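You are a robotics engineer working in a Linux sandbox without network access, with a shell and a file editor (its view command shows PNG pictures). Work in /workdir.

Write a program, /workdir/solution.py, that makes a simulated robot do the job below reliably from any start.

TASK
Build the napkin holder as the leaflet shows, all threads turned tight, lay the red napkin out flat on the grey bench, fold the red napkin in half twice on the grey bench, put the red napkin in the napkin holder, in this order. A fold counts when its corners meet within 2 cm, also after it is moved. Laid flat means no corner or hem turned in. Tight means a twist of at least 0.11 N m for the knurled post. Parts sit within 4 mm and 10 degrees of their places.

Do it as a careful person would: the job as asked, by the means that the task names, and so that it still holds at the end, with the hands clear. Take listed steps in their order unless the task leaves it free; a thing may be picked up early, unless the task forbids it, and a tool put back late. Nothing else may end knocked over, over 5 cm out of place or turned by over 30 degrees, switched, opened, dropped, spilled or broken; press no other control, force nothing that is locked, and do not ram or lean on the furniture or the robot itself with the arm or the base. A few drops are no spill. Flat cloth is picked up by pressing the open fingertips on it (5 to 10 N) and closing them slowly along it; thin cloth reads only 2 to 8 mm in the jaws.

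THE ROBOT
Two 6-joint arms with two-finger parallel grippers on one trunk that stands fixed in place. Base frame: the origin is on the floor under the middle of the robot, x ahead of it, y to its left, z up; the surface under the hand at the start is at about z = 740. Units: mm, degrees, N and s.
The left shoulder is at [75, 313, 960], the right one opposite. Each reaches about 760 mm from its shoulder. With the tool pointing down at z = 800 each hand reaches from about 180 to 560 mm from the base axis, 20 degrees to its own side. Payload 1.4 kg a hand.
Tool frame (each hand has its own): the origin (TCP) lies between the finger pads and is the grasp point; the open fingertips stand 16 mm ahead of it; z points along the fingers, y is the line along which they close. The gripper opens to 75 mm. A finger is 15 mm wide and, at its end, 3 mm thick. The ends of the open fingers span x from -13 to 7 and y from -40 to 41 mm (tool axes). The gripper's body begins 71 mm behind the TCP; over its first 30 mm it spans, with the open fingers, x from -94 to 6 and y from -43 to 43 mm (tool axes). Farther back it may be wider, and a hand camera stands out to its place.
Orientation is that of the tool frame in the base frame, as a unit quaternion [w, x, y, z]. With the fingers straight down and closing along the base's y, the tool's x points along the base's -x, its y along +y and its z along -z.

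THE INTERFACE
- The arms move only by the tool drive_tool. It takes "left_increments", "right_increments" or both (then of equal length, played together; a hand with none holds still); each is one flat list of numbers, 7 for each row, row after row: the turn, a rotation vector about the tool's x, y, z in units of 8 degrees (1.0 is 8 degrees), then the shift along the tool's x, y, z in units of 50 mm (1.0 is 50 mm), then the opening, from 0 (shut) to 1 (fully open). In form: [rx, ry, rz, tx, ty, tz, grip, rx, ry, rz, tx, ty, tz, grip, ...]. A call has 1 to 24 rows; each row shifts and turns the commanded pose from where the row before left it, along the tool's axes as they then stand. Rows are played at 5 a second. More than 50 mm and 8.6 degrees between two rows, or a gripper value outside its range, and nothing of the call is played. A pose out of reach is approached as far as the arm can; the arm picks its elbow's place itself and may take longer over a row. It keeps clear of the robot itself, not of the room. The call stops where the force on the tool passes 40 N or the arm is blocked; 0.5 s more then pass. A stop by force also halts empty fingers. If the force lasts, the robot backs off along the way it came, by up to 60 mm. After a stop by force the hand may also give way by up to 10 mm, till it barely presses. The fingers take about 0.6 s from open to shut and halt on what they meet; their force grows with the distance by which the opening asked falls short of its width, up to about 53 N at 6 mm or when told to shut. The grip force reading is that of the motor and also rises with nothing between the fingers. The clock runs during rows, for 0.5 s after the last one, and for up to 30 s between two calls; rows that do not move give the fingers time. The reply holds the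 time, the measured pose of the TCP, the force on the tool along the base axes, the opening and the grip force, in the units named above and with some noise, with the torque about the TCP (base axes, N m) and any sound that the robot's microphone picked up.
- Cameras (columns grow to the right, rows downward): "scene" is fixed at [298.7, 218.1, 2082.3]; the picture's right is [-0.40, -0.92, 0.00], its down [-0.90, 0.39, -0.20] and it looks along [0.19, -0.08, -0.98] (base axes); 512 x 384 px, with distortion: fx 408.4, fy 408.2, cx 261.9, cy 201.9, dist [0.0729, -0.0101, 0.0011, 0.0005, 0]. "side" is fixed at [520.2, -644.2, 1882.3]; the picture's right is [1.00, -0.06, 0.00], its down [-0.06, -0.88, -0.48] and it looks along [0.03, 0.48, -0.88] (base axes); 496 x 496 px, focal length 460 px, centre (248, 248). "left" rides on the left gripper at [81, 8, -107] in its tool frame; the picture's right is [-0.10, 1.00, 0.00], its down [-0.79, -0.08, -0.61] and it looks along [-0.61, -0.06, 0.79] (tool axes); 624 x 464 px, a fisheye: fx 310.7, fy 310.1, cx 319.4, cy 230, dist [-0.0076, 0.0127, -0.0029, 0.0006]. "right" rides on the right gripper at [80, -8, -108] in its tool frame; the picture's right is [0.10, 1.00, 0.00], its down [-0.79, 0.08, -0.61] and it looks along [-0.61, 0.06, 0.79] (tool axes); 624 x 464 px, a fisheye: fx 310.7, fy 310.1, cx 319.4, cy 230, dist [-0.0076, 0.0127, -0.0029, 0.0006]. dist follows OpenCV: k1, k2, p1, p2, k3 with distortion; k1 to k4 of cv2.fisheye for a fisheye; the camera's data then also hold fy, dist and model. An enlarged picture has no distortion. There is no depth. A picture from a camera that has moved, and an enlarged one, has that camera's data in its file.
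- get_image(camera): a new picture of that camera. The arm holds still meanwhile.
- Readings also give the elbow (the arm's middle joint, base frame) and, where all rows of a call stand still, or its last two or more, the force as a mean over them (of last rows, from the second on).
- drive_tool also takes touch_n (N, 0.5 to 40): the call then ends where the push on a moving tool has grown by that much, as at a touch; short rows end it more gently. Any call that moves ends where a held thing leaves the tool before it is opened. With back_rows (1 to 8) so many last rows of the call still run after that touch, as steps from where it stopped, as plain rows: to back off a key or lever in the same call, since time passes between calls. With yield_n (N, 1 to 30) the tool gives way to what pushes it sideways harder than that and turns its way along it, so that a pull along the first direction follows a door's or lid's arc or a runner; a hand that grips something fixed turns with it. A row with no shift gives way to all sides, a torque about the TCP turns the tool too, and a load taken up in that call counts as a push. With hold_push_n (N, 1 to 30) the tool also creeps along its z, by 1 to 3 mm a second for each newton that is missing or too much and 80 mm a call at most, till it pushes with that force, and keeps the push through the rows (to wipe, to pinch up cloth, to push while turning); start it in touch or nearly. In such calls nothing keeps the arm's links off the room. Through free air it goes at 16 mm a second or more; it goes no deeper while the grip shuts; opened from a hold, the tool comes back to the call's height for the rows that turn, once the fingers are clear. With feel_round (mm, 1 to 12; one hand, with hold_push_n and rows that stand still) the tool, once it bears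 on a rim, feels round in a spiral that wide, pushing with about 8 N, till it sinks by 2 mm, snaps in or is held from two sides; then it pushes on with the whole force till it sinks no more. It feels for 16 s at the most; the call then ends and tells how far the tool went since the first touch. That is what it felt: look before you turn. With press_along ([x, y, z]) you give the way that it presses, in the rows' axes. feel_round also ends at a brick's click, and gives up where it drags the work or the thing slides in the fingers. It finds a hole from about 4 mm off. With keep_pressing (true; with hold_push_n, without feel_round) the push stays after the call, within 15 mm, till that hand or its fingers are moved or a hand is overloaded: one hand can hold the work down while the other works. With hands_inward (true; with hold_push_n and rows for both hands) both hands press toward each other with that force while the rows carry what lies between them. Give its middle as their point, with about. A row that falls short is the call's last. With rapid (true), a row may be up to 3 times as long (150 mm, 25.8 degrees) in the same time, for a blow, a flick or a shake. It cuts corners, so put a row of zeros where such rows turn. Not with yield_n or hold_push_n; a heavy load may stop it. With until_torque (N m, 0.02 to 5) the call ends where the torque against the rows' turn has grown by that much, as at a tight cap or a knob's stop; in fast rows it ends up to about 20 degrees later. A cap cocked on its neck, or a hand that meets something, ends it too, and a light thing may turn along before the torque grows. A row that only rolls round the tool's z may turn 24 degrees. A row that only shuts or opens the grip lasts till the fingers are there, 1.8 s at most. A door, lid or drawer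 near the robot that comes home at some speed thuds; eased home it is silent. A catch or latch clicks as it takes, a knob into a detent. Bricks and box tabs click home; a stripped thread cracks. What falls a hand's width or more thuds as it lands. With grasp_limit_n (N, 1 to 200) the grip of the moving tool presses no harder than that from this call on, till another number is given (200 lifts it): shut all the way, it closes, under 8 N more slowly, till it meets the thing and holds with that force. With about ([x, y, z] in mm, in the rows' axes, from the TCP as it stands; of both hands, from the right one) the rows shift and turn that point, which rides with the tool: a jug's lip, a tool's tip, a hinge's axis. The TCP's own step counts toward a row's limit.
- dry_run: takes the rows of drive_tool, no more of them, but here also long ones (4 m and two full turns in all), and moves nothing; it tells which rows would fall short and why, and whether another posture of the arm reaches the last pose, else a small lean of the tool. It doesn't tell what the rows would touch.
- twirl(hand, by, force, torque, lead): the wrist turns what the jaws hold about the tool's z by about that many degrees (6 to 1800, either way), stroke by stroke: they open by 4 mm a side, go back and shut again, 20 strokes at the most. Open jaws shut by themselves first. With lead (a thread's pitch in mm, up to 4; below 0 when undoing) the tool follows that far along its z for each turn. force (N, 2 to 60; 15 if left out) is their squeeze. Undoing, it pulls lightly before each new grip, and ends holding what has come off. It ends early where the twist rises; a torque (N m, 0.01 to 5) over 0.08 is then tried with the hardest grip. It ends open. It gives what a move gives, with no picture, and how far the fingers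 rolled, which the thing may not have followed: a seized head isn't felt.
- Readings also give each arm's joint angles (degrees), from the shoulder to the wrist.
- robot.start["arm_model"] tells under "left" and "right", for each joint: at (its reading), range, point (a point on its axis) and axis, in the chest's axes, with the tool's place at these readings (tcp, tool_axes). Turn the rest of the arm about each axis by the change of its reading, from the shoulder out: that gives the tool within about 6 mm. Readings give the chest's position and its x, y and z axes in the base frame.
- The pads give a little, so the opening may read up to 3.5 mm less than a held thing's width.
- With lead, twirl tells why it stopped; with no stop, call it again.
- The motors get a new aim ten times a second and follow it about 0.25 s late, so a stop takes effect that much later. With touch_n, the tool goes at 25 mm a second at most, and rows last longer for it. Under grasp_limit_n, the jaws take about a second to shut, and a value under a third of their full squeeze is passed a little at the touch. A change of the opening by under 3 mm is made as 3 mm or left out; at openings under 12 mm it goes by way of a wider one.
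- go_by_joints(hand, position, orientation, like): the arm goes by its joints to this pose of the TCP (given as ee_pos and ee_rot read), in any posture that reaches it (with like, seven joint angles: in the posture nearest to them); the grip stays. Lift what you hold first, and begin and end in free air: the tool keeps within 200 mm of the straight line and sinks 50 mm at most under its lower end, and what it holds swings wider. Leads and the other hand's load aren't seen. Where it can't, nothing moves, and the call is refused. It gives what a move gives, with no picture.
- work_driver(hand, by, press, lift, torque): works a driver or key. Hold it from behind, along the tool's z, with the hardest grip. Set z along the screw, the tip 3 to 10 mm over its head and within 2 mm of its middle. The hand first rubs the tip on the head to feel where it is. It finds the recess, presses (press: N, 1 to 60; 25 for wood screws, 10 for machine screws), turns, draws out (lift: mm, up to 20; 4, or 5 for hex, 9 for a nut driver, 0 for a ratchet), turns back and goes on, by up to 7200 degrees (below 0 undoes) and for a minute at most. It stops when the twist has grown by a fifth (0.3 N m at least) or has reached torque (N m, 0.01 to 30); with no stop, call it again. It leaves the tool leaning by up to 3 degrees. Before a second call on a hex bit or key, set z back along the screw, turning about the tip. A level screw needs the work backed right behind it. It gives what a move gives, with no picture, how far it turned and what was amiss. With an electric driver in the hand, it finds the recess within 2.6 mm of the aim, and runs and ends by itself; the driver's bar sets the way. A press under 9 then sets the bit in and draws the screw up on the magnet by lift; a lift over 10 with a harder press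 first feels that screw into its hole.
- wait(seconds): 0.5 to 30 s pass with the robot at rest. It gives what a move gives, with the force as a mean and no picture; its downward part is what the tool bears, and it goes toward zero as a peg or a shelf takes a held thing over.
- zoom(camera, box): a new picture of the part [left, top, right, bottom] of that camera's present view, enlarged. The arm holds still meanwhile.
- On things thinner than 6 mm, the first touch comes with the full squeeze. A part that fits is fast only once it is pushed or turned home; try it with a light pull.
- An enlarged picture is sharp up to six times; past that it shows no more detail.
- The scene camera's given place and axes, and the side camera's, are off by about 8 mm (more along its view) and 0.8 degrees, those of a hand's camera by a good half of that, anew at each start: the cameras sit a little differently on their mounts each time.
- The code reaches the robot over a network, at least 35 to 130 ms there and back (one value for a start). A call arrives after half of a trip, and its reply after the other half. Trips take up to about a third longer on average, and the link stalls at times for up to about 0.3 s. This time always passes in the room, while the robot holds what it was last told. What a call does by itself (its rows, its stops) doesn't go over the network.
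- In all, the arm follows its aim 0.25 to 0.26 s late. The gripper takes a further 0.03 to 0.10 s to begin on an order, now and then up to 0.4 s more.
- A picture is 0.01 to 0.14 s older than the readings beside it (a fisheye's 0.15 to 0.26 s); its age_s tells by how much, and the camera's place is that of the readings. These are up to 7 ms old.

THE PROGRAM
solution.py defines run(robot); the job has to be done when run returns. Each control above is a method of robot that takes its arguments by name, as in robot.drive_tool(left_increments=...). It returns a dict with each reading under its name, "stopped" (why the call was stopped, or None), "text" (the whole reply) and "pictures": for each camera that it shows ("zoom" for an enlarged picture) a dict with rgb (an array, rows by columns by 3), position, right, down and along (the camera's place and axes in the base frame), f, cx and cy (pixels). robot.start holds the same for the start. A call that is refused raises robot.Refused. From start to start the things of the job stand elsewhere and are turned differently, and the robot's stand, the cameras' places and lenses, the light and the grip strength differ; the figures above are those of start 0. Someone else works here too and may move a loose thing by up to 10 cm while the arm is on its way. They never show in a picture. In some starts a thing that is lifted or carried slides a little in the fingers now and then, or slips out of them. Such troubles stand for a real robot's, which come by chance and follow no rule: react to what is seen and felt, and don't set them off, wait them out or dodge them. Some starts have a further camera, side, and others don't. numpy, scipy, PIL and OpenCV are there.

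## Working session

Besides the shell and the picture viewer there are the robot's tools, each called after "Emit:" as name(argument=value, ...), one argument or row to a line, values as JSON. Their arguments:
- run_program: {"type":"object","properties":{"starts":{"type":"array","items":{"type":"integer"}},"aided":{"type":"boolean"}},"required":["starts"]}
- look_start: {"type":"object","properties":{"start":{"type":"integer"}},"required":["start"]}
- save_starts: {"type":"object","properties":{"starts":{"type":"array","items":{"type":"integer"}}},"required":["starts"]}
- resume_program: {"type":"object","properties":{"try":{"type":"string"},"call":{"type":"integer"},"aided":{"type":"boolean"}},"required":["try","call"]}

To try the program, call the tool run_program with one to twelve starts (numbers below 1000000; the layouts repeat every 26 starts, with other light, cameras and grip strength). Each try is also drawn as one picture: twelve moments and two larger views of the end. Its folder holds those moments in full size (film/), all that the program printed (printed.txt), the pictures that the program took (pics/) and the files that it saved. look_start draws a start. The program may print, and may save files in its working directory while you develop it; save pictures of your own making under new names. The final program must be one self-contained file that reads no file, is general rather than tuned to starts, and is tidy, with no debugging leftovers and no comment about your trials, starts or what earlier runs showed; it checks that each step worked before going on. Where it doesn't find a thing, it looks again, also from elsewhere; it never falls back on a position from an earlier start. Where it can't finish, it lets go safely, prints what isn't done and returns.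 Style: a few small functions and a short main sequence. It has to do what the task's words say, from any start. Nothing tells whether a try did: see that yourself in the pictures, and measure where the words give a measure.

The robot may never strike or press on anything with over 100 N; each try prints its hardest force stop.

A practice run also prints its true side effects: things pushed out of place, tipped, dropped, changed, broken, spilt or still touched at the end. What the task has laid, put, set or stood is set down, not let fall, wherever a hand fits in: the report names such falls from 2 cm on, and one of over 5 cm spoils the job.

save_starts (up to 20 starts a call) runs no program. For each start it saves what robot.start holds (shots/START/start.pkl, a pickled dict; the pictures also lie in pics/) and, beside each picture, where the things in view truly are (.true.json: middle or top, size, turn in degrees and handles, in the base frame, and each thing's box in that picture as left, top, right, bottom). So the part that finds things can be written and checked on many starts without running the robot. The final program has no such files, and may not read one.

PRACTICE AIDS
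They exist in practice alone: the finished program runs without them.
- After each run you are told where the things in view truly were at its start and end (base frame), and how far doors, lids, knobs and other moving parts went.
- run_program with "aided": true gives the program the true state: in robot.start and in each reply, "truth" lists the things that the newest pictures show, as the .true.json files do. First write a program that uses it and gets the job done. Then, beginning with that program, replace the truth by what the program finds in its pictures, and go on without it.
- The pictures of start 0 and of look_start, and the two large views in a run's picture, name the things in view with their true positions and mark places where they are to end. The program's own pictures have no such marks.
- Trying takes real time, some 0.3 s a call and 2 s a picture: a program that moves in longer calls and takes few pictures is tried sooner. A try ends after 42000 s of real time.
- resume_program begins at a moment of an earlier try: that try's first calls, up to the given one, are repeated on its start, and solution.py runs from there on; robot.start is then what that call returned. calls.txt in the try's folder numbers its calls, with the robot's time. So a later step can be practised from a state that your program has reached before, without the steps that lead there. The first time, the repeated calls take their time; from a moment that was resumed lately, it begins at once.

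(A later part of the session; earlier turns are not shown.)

```bash
cd /workdir && cat src/g_cloth.py; cat tests/hooks.py tests/full0.py tests/lab0.py
```

```text
# ---------------------------------------------------------------- seeing the napkin

NAPKIN, DIAGONAL, CLOTH_Z = 375.0, 530.0, BENCH_Z + 2
STRIPES, FIRST_STRIPE = 50.0, 38.5  # from stripe to stripe, and about how far the first is from a hem
# A kink of the outline. `true` is near 1 at a flat corner of the napkin, and `likely` also at one of which just the plain end shows.
Tip = collections.namedtuple("Tip", "place ways angle true likely")


def redness(logs):
    """High on the napkin, low on its stripes, and about nil on grey and on wood."""
    return logs @ np.float32([1.0, -1.7, 0.7])


def square_to(way):
    return np.array([-way[1], way[0]])


def strip(start, way, steps, aside):
    """Points at steps along a way, each in a row that reaches aside."""
    return start + steps[:, None, None] * way + aside


def stripe_wave(reds, steps):
    """The stripes of a strip as a complex wave, whose angle tells where they lie."""
    profile = reds.mean(1)
    return (profile.mean() - profile) @ np.exp(2j * np.pi * steps / STRIPES)


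def wave_shift(wave):
    return np.angle(wave) * STRIPES / (2 * np.pi)


class Cloth:
    """The napkin as it lies in a plan of the bench."""

    def __init__(self, plan, grey):
        self.plan, self.level, cell = plan, plan.points[0, 0, 2], plan.cell
        red = redness(plan.logs - grey)
        self.red = red = (red - np.median(red[plan.seen & (red < 0.2)])) * plan.seen
        strong = cv2.morphologyEx(np.uint8(red > 0.35), cv2.MORPH_OPEN, disc(3 / cell))
        mask = cv2.morphologyEx(strong, cv2.MORPH_CLOSE, disc(16 / cell)) | cv2.dilate(strong, disc(16 / cell)) & (red > 0.08)
        mask = np.uint8(cv2.GaussianBlur(np.float32(mask), (0, 0), 2 / cell) > 0.7)
        contour = max(cv2.findContours(mask, cv2.RETR_EXTERNAL, cv2.CHAIN_APPROX_NONE)[0], key=cv2.contourArea, default=None)
        require(contour is not None and cv2.contourArea(contour) * cell ** 2 > 8000, "the napkin is not in sight")
        self.mask = cv2.drawContours(np.zeros_like(mask), [contour], 0, 1, -1)
        self.depth = cv2.distanceTransform(self.mask, cv2.DIST_L2, 5) * cell
        self.share = self.mask.sum() * (cell / NAPKIN) ** 2
        self.centre = plan.place(np.argwhere(self.mask).mean(0))
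        line = ndimage.gaussian_filter1d(plan.place(contour[:, 0, ::-1]), 1.5, axis=0, mode="wrap")
        gone = np.r_[0, np.cumsum(norm(np.diff(line, axis=0)))]
        self.outline = np.stack([np.interp(np.arange(0, gone[-1]), gone, c) for c in line.T], -1)
        slope = sum(part * cv2.Sobel(cv2.GaussianBlur(red, (0, 0), 1.5 / cell), -1, *order) for part, order in ((1, (0, 1)), (1j, (1, 0))))
        self.weave = slope ** 4 / (np.abs(slope) ** 2 + 1e-6) * (self.depth > 5)

    def read(self, image, points):
        cells = self.plan.cells(points)[..., ::-1]
        return sample(np.float32(image), cells.reshape(len(cells), -1, 2)).reshape(cells.shape[:-1])

    def squareness(self, where, way):
        """From -1 to 1, how well the stripes in a part of the plan run along and across a direction."""
        weave = self.weave[where]
        return (weave.sum() / complex(*unit(way)) ** 4).real / (np.abs(weave).sum() + 1e-3)

    def tips(self, arm=26):
        ahead, behind = (unit(np.roll(self.outline, s, 0) - self.outline) for s in (-arm, arm))
        angles = np.degrees(np.arccos(np.clip((ahead * behind).sum(1), -1, 1)))
        angles[self.read(self.mask, self.outline + 8 * unit(ahead + behind)) < 0.5] = 180
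        return [self.tip(i, angles[i]) for i in np.flatnonzero((angles == ndimage.minimum_filter1d(angles, arm, mode="wrap")) & (angles < 155))]

    def tip(self, index, angle):
        sides = [np.take(self.outline, index + s * np.arange(8, 52), 0, mode="wrap") for s in (1, -1)]
        ways = np.array([unit(side[22:].mean(0) - side[:22].mean(0)) for side in sides])
        bent = max(np.ptp(side @ square_to(way)) for side, way in zip(sides, ways))
        place = sides[0].mean(0) + ways[0] * np.linalg.lstsq(np.c_[ways[0], -ways[1]], sides[1].mean(0) - sides[0].mean(0), rcond=None)[0][0]
        stripes = self.squareness(norm(self.plan.points[..., :2] - place) < 70, turn(Z, 45)[:2, :2] @ ways.sum(0))
        steps = np.arange(12, 12 + STRIPES)
        tucks = [wave_shift(stripe_wave(self.read(self.red, strip(place, way, steps, steps[::4, None] * other)), steps - FIRST_STRIPE)) for way, other in (ways, ways[::-1])]
        flaws = np.array([abs(ways[0] @ ways[1]) / 0.35, bent / 7, norm(place - self.outline[index]) / 12, (1 - stripes) / 0.7, *np.divide(tucks, 9)])
        true, inside = np.exp(-(flaws ** 4).sum()), self.depth > 2.5
        plain = np.percentile(np.r_[0, self.red[inside & (norm(self.plan.points[..., :2] - self.outline[index]) < 20)]], 8) / np.percentile(self.red[inside], 75)
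        return Tip(place if flaws[2] < 0.7 else self.outline[index], ways, angle, true, max(true, 1 / (1 + np.exp(1 + angle / 40 - 4.6 * plain))))

    def rectangle(self):
        """The pose of the smallest rectangle round the napkin, with y along its longer sides, and its size."""
        middle, size, angle = cv2.minAreaRect(np.float32(self.outline))
        return flat_pose(*middle, angle + 90 * (size[0] > size[1])), np.sort(size)

    def side(self, way):
        """The rectangle's axis that is nearest to a direction, its middle, and its half size along that axis."""
        frame, size = self.rectangle()
        axis = np.abs(way @ frame[:2, :2]).argmax()
        return frame[:2, axis] * np.sign(frame[:2, axis] @ way), at(frame)[:2], size[axis] / 2

    def corner(self, way):
        return self.outline[np.argmax(self.outline @ way)]

    def edge(self, near, outward):
        """Where a line through a point near the outline leaves the napkin."""
        line = near + np.arange(25, -60, -0.5)[:, None] * outward
        return line[np.argmax(self.read(self.mask, line) > 0.5)]

    def bow(self, a, b):
        """How far the outline strays from the straight line between two of its points."""
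        return norm(np.linspace(a, b, 24)[:, None] - self.outline).min(1).max()

    def margin(self, way, aside=0.0):
        """The wave of the top layer's stripes, counted inward from the edge that lies in a direction. It moves on by as much as a lower layer sticks out."""
        (outward, middle, half), steps = self.side(way), np.arange(22, 22 + 2 * STRIPES)
        edge = self.edge(middle + half * outward + aside * square_to(outward), outward)
        return stripe_wave(self.read(self.red, strip(edge, -outward, steps, np.arange(-15, 16, 3)[:, None] * square_to(outward))), steps)


def level(room, place):
    """The height of cloth that lies at a place, on the bench or in the holder."""
    return CLOTH_Z + HOLDER_TOP * within(np.r_[place, 0], room.holder, HOLDER_HALF)


def find_napkin(room):
    """Look at the napkin from above, with the hands out of the way."""
    park(room, *room.rig.hands)
    wide = room.rig.overview()
    rough = Cloth(bench_plan(room, wide, CLOTH_Z, 2.0), room.grey)
    low, high = rough.outline.min(0) - 30, rough.outline.max(0) + 30
    near = room.rig.zoom(wide, box(*zip(low, high), (CLOTH_Z,)))
    return Cloth(Plan(near, level(room, rough.centre), low, high, 1.0), room.grey)


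def lies_still(room, cloth):
    """Whether no red shows from above beside the place where the napkin lay."""
    plan = bench_plan(room, room.rig.overview(), CLOTH_Z, 3.0)
    red = plan.points[cv2.erode(np.uint8((redness(plan.logs - room.grey) > 0.5) & plan.seen), disc(1)) > 0][:, :2]
    return sum(cv2.pointPolygonTest(np.float32(cloth.outline[::4]), tuple(point), True) < -10 for point in red) * plan.cell ** 2 < 1000


def seen_shift(hand, cloth, place, guess, reach=18):
    """How far the hand's own camera finds the cloth round a place from where the plan has it."""
    view = hand.picture()
    plan = Plan(view, cloth.level, place + guess[:2] - 64, place + guess[:2] + 64, 1.0)
    valid = plan.seen & ~shaded(plan, view, place_balls(hand.pose, hand_balls(hand.width)[:-8]))
    points = np.dstack(np.mgrid[:128 + 2 * reach, :128 + 2 * reach]) + plan.low - reach - guess[:2]
    scores = cv2.matchTemplate(cloth.read(cloth.red, points), cv2.GaussianBlur(redness(plan.logs), (0, 0), 1.5), cv2.TM_CCOEFF_NORMED, mask=np.uint8(valid))
    best = np.unravel_index(np.nan_to_num(scores).argmax(), scores.shape)
    print("   seen", hand.name, reach - np.array(best), scores[best], valid.mean())
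    return guess + np.r_[reach - np.array(best), 0.0] * (scores[best] > 0.75)


def off_middle(hand, cloth, pinch):
    """By the stripes in the hand's picture, how far along its closing way the shut jaws stand from the cloth's point that was to be pinched."""
    view, tip, steps = hand.picture(), carry(hand.pose, FINGERTIPS)[:2], 27 + hand.width / 2 + np.arange(STRIPES)
    aside = np.arange(0, 16, 2)[:, None] * square_to(pinch.closing) * np.sign(square_to(pinch.closing) @ (cloth.centre - pinch.place))
    pulls = []
    for way in (pinch.closing, -pinch.closing):
        pixels = view.project(np.pad(strip(tip, way, steps, aside), [(0, 0), (0, 0), (0, 1)], constant_values=CLOTH_Z))
        seen = stripe_wave(redness(np.log(sample(view.rgb, pixels) + 20.0)), steps)
        planned = stripe_wave(cloth.read(cloth.red, strip(pinch.place, way, steps + pinch.opening / 2 - 2, aside)), steps)
        pulls.append(wave_shift(planned / seen))
    return (pulls[0] - pulls[1]) / 2
CAP = 5100; LIMITS = {1: 30, -1: 45}
def tcs(room):
    t = things(room.rig, 'red napkin'); return np.array(t[0]['own_corners']) + room.off if t else np.zeros((4, 3))
def pair_gaps(tc): return sorted(round(float(norm(tc[a] - tc[b]))) for a, b in itertools.combinations(range(4), 2))
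def state(room, frame):
    tc = tcs(room); p = carry(inv(frame), tc)
    return f'{pair_gaps(tc)[1]:3d} {pair_gaps(tc)[-1]:3d} x' + ' '.join('%4.0f' % v for v in p[:, 0]) + ' y' + ' '.join('%4.0f' % v for v in p[:, 1]) + ' z' + ' '.join('%3.0f' % v for v in p[:, 2])
def _wrap():
    g = globals(); o = dict(g)
    def find_napkin(room):
        c = o['find_napkin'](room); z = c.view = room.rig.last_zoom; count[0] += 1; c.name = f'n{count[0]:02d}'
        z.truth = things(room.rig, 'red napkin'); z.grey = room.grey; z.off = room.off; z.level = c.level; z.holder = room.holder; keep(z, c.name)
        c.open = z.truth[0]['lies_open'] if z.truth else -1; c.tc = tcs(room); cur['c'] = c
        if 'move' in cur: print('ST laid', state(room, cur['move'].start if isinstance(cur['move'], Tweak) else getattr(cur['move'], 'end', cur['move'].stops[-1])))
        if story and story[-1][0].isdigit(): return c
        checkpoint(room, c.name); clock(room, f'{c.name} open {c.open} share {c.share:.2f} size {c.rectangle()[1].round()}')
        gp = pair_gaps(c.tc)
        tell(f'{count[0]}:' + (f'{c.share * 100:.0f}%' if not z.truth else f'<{gp[-1]}>' if gp[-1] < 60 else f'({gp[0]},{gp[1]})' if gp[1] < 45 else f'{c.open * 100:.0f}') + (f'b{wave_shift(c.margin(cur["brim"][0]) / cur["brim"][1]):.0f}' if 'brim' in cur else ''))
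        return c
    def persist(room, what, step, recover, most=10):
        def guarded(f):
            def call():
                hot(room.rig.robot)
                try: return f()
                except Failed as e: tell(f'[{str(e)[:28]}]'); raise
                except Exception as e:
                    print(_tb.format_exc()); tell(f'BUG {e!r}'[:60])
                    raise Mishap('bug')
            return call
        return o['persist'](room, what, guarded(step), guarded(recover), most)
    def build_holder(room):
        o['build_holder'](room); checkpoint(room, 'built'); clock(room, 'built'); tell(f'BUILT{(_tm.time() - cur["t0"]) / 60:.0f}')
    def drag_holder(room, *a):
        tell('drag'); return o['drag_holder'](room, *a)
    def fold_and_stow(room, flat):
        tell(f'FLAT{(_tm.time() - cur["t0"]) / 60:.0f}'); o['fold_and_stow'](room, flat); tell('DONE')
    def bare_brim(room, opened, margin):
        cur['brim'] = opened, margin
        try: o['bare_brim'](room, opened, margin)
        finally: del cur['brim']
    def checker(name, index):
        def check(cloth, *ways):
            cloth.view.ways = ways; keep(cloth.view, cloth.name)
            try: o[name](cloth, *ways)
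            except Failed:
                if not cloth.view.truth: raise
                tell('no')
            expect(not cloth.view.truth or pair_gaps(cloth.tc)[index] <= LIMITS[index], name)
        return check
    def player(play):
        def wrapped(d, cloth):
            kind = ('STOW' if d.end[2, 3] > 748 else 'R') if isinstance(d, Scoop) else {HEM_PULL[0][0]: 'H', ROUGH_PULL[0][0]: 'u' if any(p[1].opening == 36 for p in d.grips.values()) else 'r', FOLD_PULL[0][0]: 'F'}[d.pull[0][0]] if hasattr(d, 'pull') else 'w' if isinstance(d, Tweak) else 's' if d.widest > d.span else 'T'
            tell(kind + '*' * (len(d.grips) == 1)); cur['move'] = d; print('ST from', state(d.room, d.start), round(d.cost) if d.grips else None, at(d.start).round(), at(d.stops[-1]).round())
            cloth.view.marks = [(p[1].place - 19 * p[1].closing, p[1].place + 19 * p[1].closing) for p in d.grips.values()]; keep(cloth.view, cloth.name)
            return play(d, cloth)
        return wrapped
    Drape.play, Slide.play, Tweak.play = player(Drape.play), player(Slide.play), player(Tweak.play)
    g.update(find_napkin=find_napkin, persist=persist, build_holder=build_holder, drag_holder=drag_holder, fold_and_stow=fold_and_stow, bare_brim=bare_brim,
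             check_first_fold=checker('check_first_fold', 1), check_second_fold=checker('check_second_fold', -1))
_wrap()
def snap(room, name, cams):
    for cam in cams:
        try: v = room.rig.picture(cam) if cam == 'side' else getattr(room.rig, cam).picture()
        except Exception: continue
        cv2.imwrite(f'{cur["c"].name}_{name}_{cam}.jpg', v.rgb[..., ::-1])
def watch_hang(d):
    if d.pull[0][0][1] < 300:
        d.room.rig.robot.get_image(camera='scene'); print('ST hang', state(d.room, d.end @ shift(d.pull[0][0][0], 0, d.pull[0][0][1])), 'stretch', round(d.width - d.span, 1)); snap(d.room, 'hang', ['left'])
def watch_pinch(rig, name):
    d = cur['move']
    if name != 'before' and isinstance(d, Tweak):
        rig.robot.get_image(camera='scene'); print('ST', name[:4], state(d.room, d.start))
    if isinstance(d, (Tweak, Scoop)) or any(g[1].brim for g in d.grips.values()): snap(d.room, name, [h.name for h in d.grips][:1 + (name == 'shut')])
class Stop(BaseException): pass
_hot = [_tm.time()]; story = []; count = [0]; cur = {}
def hot(robot):
    stops = open('/workdir/stop').read().split() if _os.path.exists('/workdir/stop') else []
    if str(start_no()) in stops or 'all' in stops or _tm.time() - robot.t0 > CAP: raise Stop()
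    if _os.path.exists('/workdir/hot.py') and _os.path.getmtime('/workdir/hot.py') != _hot[0]:
        _hot[0] = _os.path.getmtime('/workdir/hot.py'); exec(compile(open('/workdir/hot.py').read(), 'hot.py', 'exec'), globals()); print('[hot]'); return True
_zoom = Rig.zoom
def _zoom2(s, *a, **k):
    s.last_zoom = _zoom(s, *a, **k); return s.last_zoom
Rig.zoom = _zoom2
def tell(s):
    story.append(s); print('STORY', s); open('story.txt', 'w').write(' '.join(story) + f' | {(_tm.time() - cur["t0"]) / 60:.0f}min\n')
_survey = survey
def survey(room):
    _survey(room); robot = room.rig.robot; cur['room'] = room
    d = [(at(p) - t['centre'])[:2] for n, p in (('napkin holder', room.holder), ('rail board', room.board)) for t in robot.truth if t['name'] == n and 'centre' in t]
    room.off = np.r_[np.mean(d, 0), 0] if d else np.zeros(3); checkpoint(room, 'surveyed'); clock(room, 'surveyed')
_run = run
@guard
def run(robot):
    cur['t0'] = robot.t0
    try: hot(robot); _run(robot)
    except Stop: tell('STOPPED')
    finally: tell('END'); say(open('story.txt').read())
def loose_blocks(room):
    out = []
    for t in room.rig.robot.truth:
        if 'centre' in t and t['name'] in ('wire rail', 'name plate', 'knurled post'):
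            half = {'wire rail': (5, 85, 72), 'name plate': (40, 5, 50), 'knurled post': (22, 22, 30)}[t['name']]
            out.append(Block(flat_pose(*(np.array(t['centre']) + room.off)[:2], t['yaw']), half))
    return out
def unbuilt(robot):
    room = cur['room'] = surveyed(robot); park(room, *room.rig.hands); find_clutter(room); room.heap = []
    room.clutter += loose_blocks(room)
    return room
def lane(*a): return 999
def brims(c, opened, margin):
    b = np.array([wave_shift(c.margin(opened, s) / margin * np.exp(-2j * np.pi * 10 / 50)) + 10 for s in (150, 80, 0, -80, -150)]); print('ST brims', b.round()); return b
def gap(c, i): return pair_gaps(c.tc)[i]
@guard
def run(robot):
    cur['t0'] = robot.t0
    try:
        room = unbuilt(robot)
        for cycle in range(9):
            try: lab(room, spread(room, cycle > 0), cycle)
            except Failed as e: tell(f'{{{str(e)[:30]}}}')
    except Stop: pass
    finally: tell('END')
```

```bash
cd /workdir && for s in 132 80 159 184 133; do echo "== $s"; awk '/STORY st/{f=1} f' runs/156_start$s/printed.txt | grep -E "^ST |pinched|down|STORY|scooped" | head -22 | cut -c1-170; done
```

```text
== 132
== 80
== 159
== 184
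== 133
```

```bash
cd /workdir && ls runs/156_start132 | grep -v -E "ck_|jpg|^n[0-9]" | head; for s in 132 80 159 184 133; do echo "== $s"; f=$(ls runs/156_start$s/*log* 2>/dev/null | head -1); awk '/STORY st/{f=1} f' $f | grep -E "^ST |pinched|down|STORY|scooped|seen" | head -24 | cut -c1-170; done
```

```text
calls.pkl
calls.txt
film
film.png
log.txt
pics
printed.txt
solution.py
story.txt
== 132
STORY st5
ST laid   6 376 x 192  -56  -56  185 y  79 -203 -201   79 z -1  -1   0   0
STORY 9:(2,6)
STORY F
ST from   6 376 x-188  188  186 -183 y  82   82   82   77 z -1  -1   0   0 15 [446.  68. 742.] [294. 110. 791.]
   seen left [-3 -1] 0.99405056 0.81317138671875
   seen right [ 4 10] 0.82359326 0.9122314453125
   pinched left tilt -0.6 width 1.9 miss 3.2
   pinched right tilt -0.6 width 2.7 miss -0.7
ST hang  24  45 x  -6    7   -0  -29 y  80   99  109   78 z-175 -167 -155 -170 stretch 5.0
   down [1.9, 2.3]
ST laid  15  38 x 169  166  157  154 y  77  107  113   77 z -1  -1  -1  -1
STORY 10:<38>
ST laid  15  38 x 169  166  157  154 y  77  107  113   77 z -1  -1  -1  -1
STORY R
ST from  15  38 x 185  192  185  171 y  18   47   55   22 z -1  -1  -1  -1 9 [325. 112. 742.] [293.  60. 794.]
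   seen left [10 -4] 0.86325437 0.88824462890625
   seen right [12 18] 0.78651893 0.941650390625
   scooped None [0.0, 3.4] [(array([1.9, 2.4, 0.2]), array([-0., -1.,  3.])), (array([6.2, 1.6, 0.5]), array([-1.,  0.,  4.]))]
STORY [a pinch did not take]
ST laid  21  46 x 196  198  182  184 y 123  153  167  129 z -1  -1  -1  -1
STORY 12:<46>
STORY R
ST from  21  46 x 199  196  178  186 y  81  111  122   85 z -1  -1  -1  -1 9 [304. 135. 742.] [293.  60. 794.]
== 80
STORY st0
ST laid  15 377 x 190  -59  -62  178 y  85 -196 -195   77 z -1  -1   0   0
STORY 9:(3,15)
STORY F
ST from  15 377 x-191  185  186 -176 y  69   81   78   66 z -1  -1   0   0 17 [453.  60. 742.] [294. 110. 791.]
   seen left [-3 -4] 0.9891646 0.80596923828125
   seen right [ 9 18] 0.8381972 0.9158935546875
   pinched left tilt -0.6 width 2.8 miss 0.4
   pinched right tilt -0.6 width 3.9 miss 0.4
ST hang  25  51 x  -5   15   17  -29 y  80   91   79   65 z-182 -172 -171 -171 stretch 0.0
   down [2.8, 2.3]
ST laid  12  42 x 177  170  172  159 y  85  102   90   61 z -1  -1   1  -2
STORY 10:<42>
ST laid  12  42 x 177  170  172  159 y  85  102   90   61 z -1  -1   1  -2
STORY R
ST from  12  42 x 187  181  183  168 y  73   91   79   50 z -1  -1   1  -2 9 [321. 113. 742.] [293.  60. 794.]
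   seen left [-1 -4] 0.8999627 0.886962890625
   seen right [8 7] 0.8120393 0.9197998046875
   scooped None [1.6, 3.0] [(array([5.1, 2.3, 1.5]), array([-1.,  0.,  3.])), (array([ 4.2, -2.3,  0.8]), array([-2., -1.,  5.]))]
ST hang  17  43 x -10   28   28   -9 y  81   82   83   67 z-183 -191 -174 -176 stretch 0.0
   down [1.4, 3.0]
ST laid  17  36 x 173  192  175  161 y  74   76   80   57 z -1  -1   0  -1
STORY 12:<36>
ST laid  17  36 x 173  192  175  161 y  74   76   80   57 z -1  -1   0  -1
== 159
STORY st0
ST laid  11 376 x 185  -52  -56  176 y  79 -212 -203   82 z -1  -1   3   0
STORY 24:(9,11)
STORY F
ST from  11 376 x-186  189  184 -183 y  88   85   77   80 z -1  -1   3   0 10 [461.  32. 742.] [294. 110. 791.]
   seen left [-4 -1] 0.9945609 0.7843386627906976
   seen right [2 9] 0.9034299 0.883056640625
   pinched left tilt -0.6 width 3.6 miss 0.2
   pinched right tilt -0.6 width 2.1 miss 3.5
ST hang  12  20 x  -1   14   11   -4 y  85   81   71   79 z-178 -176 -171 -176 stretch 0.0
   down [3.6, 2.1]
ST laid   8  11 x 174  175  172  167 y  88   88   78   85 z -1   0   4  -1
STORY 25:<11>
ST laid   8  11 x 174  175  172  167 y  88   88   78   85 z -1   0   4  -1
STORY R
ST from   8  11 x 185  186  183  178 y  90   90   80   87 z -1   0   4  -1 9 [318. 104. 742.] [293.  60. 794.]
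   seen left [ 2 -2] 0.9188324 0.890625
   seen right [ 3 -2] 0.84219617 0.888427734375
   scooped None [2.3, 2.1] [(array([3. , 4.1, 0.8]), array([0., 0., 3.])), (array([ 2.7, -5.2,  0.4]), array([-2., -1.,  7.]))]
ST hang   9  20 x   5   21   20    2 y  98   94   89   89 z-179 -177 -171 -179 stretch 0.0
   down [2.3, 2.1]
STORY END
== 184
STORY st0
ST laid   7 377 x 184  -53  -53  177 y  79 -214 -214   78 z -1  -1   0   0
STORY 9:(1,7)
STORY F
ST from   7 377 x-189  188  188 -184 y  82   85   85   77 z -1  -1   0   0 13 [454.  65. 742.] [294. 110. 791.]
   seen left [-5 -1] 0.9958524 0.805908203125
   seen right [ 3 15] 0.85876936 0.88702392578125
   pinched left tilt -0.6 width 0.0 miss 19.3
   pinched right tilt -0.6 width 1.5 miss -2.0
   seen left [-1  2] 0.96994877 0.7939453125
   pinched left tilt -1.9 width 0.0 miss -1.3
   seen left [-1 -3] 0.9785496 0.808349609375
   pinched left tilt -1.7 width 4.9 miss 0.9
   seen left [-2  2] 0.89588064 0.8023681640625
   pinched left tilt -1.8 width 4.6 miss 2.5
STORY [a pinch did not take]
ST laid   6 353 x -15  314  313  -16 y 106  -22  -22  100 z -1  -1   0   0
STORY 10:(1,6)
STORY F
ST from   6 353 x-177  176  175 -176 y  92   96   96   86 z -1  -1   0   0 13 [443.  65. 742.] [294. 110. 791.]
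   seen left [-5 -1] 0.98724556 0.799297480620155
   seen right [-1 10] 0.9090316 0.890869140625
   pinched left tilt -0.6 width 2.7 miss -4.8
   pinched right tilt -0.6 width 1.9 miss -4.7
== 133
STORY st0
ST laid  16 379 x 173  -50  -53  185 y  90 -202 -214   80 z  1   0  -1  -1
STORY 24:(12,16)
STORY F
ST from  16 379 x-186  181  192 -185 y  76   73   78   92 z  1   0  -1  -1 10 [443.  34. 742.] [294. 110. 791.]
   seen left [-2  0] 0.99402565 0.80181884765625
   seen right [0 5] 0.8467676 0.90069580078125
   pinched left tilt -0.6 width 0.0 miss 21.6
   pinched right tilt -0.6 width 4.0 miss 0.5
   seen left [-7  4] 0.9315657 0.80267333984375
   pinched left tilt -1.9 width 3.1 miss 1.5
ST hang  17  34 x -22   10   -1  -21 y  83   81   91   93 z-179 -170 -178 -178 stretch 0.0
   down [2.8, 4.0]
STORY END
```

```bash
cd /workdir/dev && cat jp.py | head -30; ../py jp.py 156 4 1.6 "(170,110,470,340)" 132/n09_before_left 132/n09_shut_left 132/n09_shut_right 132/n09_hang_left 80/n09_before_left 80/n09_shut_left 80/n09_shut_right 80/n09_hang_left 159/n24_before_left 159/n24_shut_left 159/n24_shut_right 159/n24_hang_left 133/n24_before_left 133/n24_shut_left 133/n24_shut_right 133/n24_hang_left
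```

```text
# jp.py RUN cols scale crop(l,t,r,b) start/name ...
import sys,os
from PIL import Image
import numpy as np
from mont import mont
run,cols,scale,crop=sys.argv[1],int(sys.argv[2]),float(sys.argv[3]),eval(sys.argv[4])
ims=[]
for it in sys.argv[5:]:
    s,n=it.split('/'); p=f'/workdir/runs/{run}_start{s}/{n}.jpg'
    ims.append(np.array(Image.open(p).crop(crop)) if os.path.exists(p) else np.zeros((8,8,3),np.uint8))
if os.path.exists('/workdir/a.png'): os.remove('/workdir/a.png')
mont(ims,'/workdir/a.png',cols,scale,sys.argv[5:])
```

View /workdir/a.png

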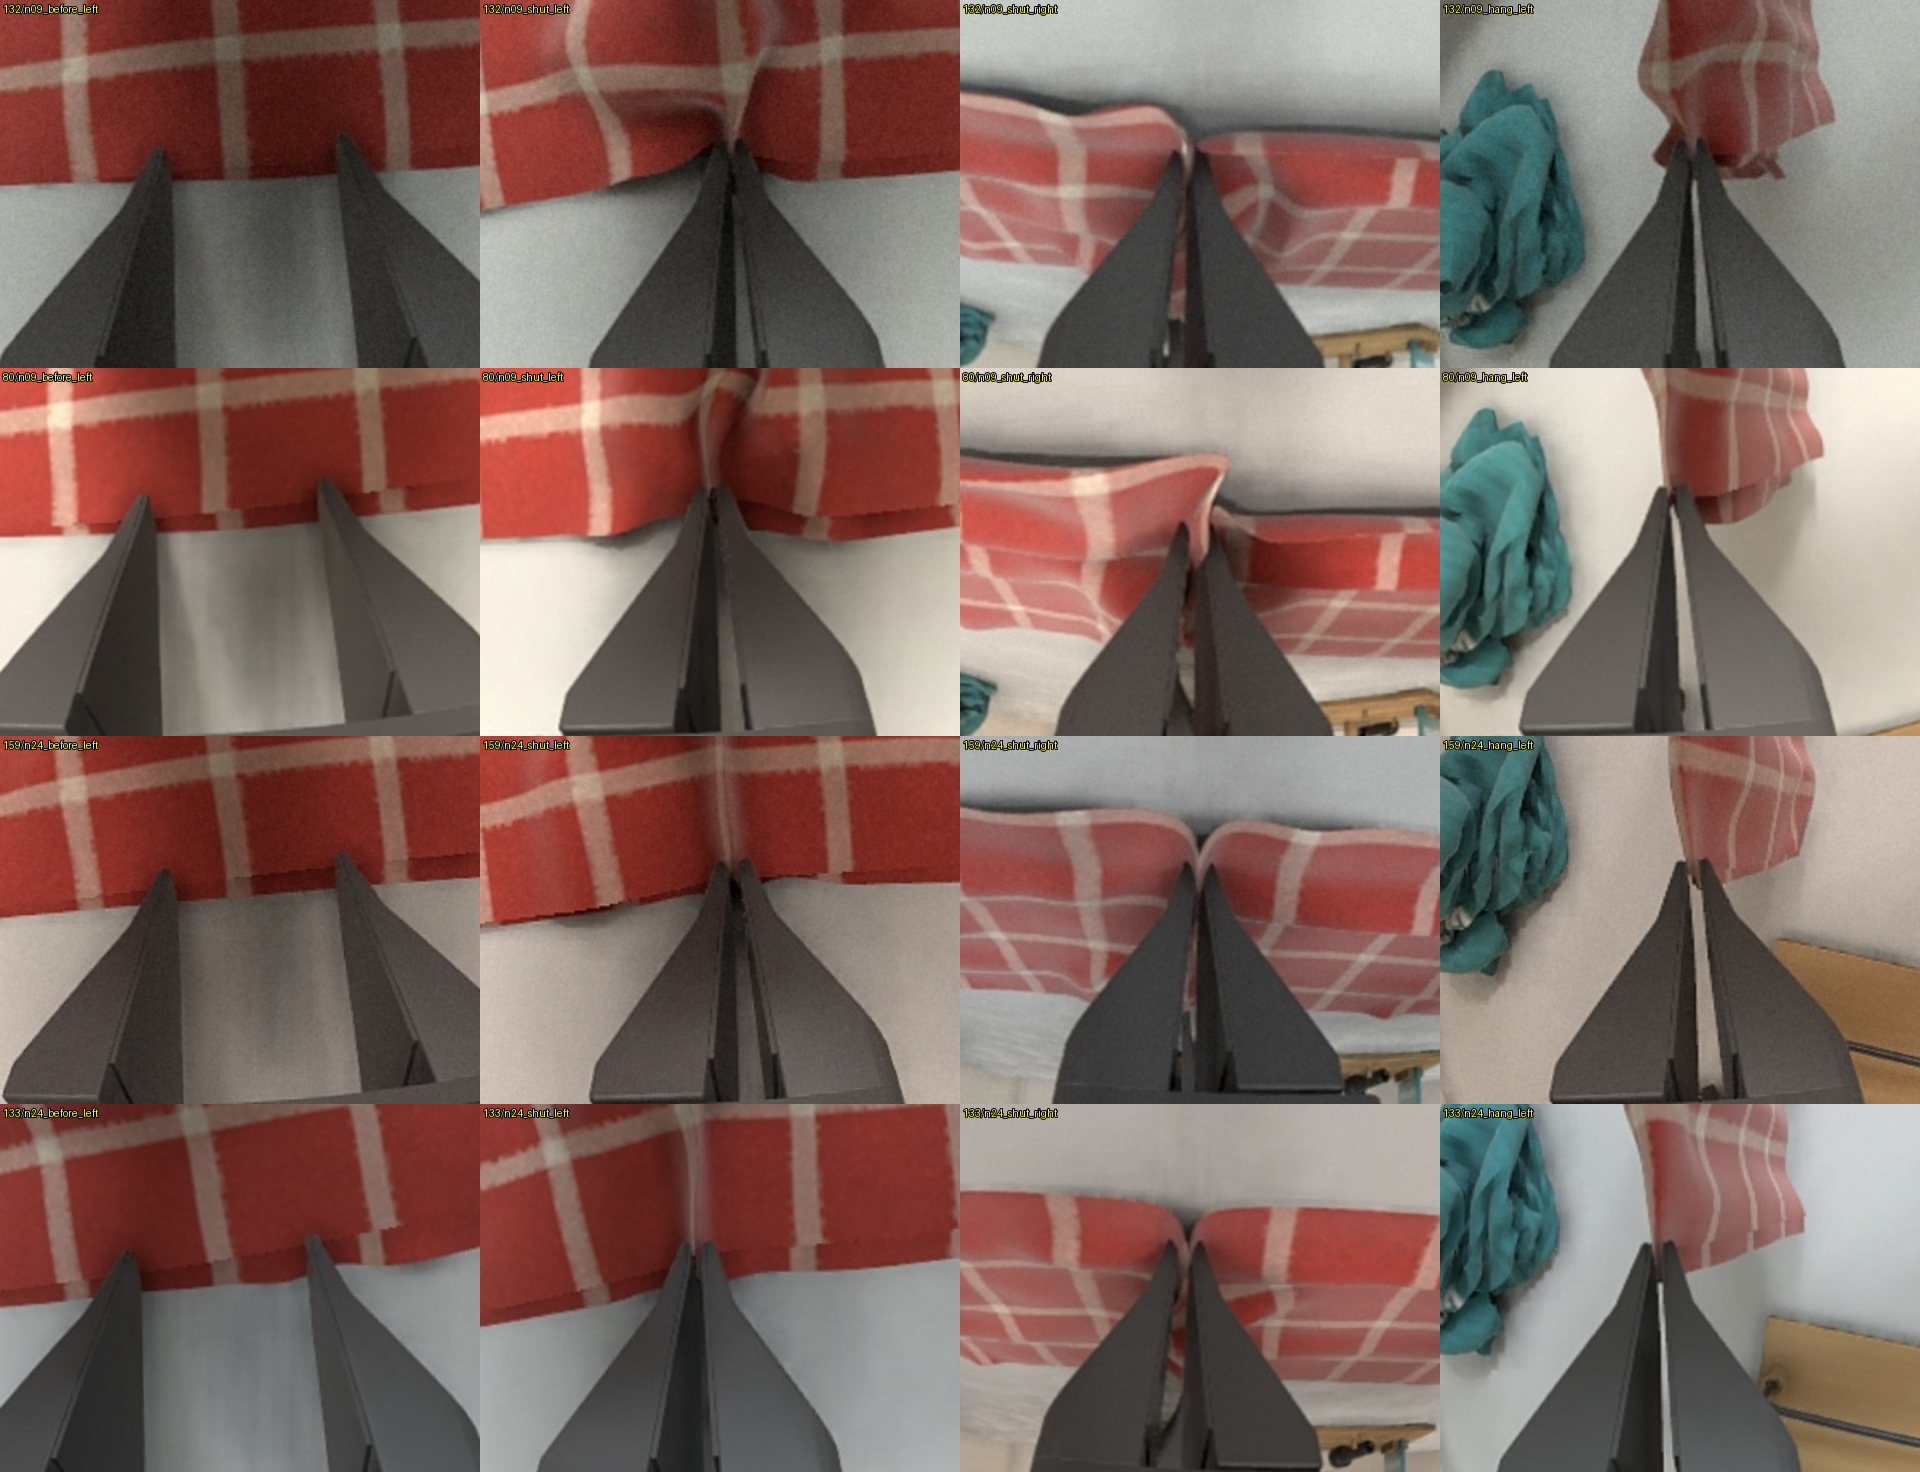

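```bash
cd /workdir/dev && ../py pick.py 156 4 480 132/n05 132/n06 132/n09@ 132/n10 80/n05 80/n06 80/n09@ 80/n10 159/n20 159/n21 159/n24@ 159/n25 133/n20 133/n21 133/n24@ 184/n09@
```

```text
(no output)
```

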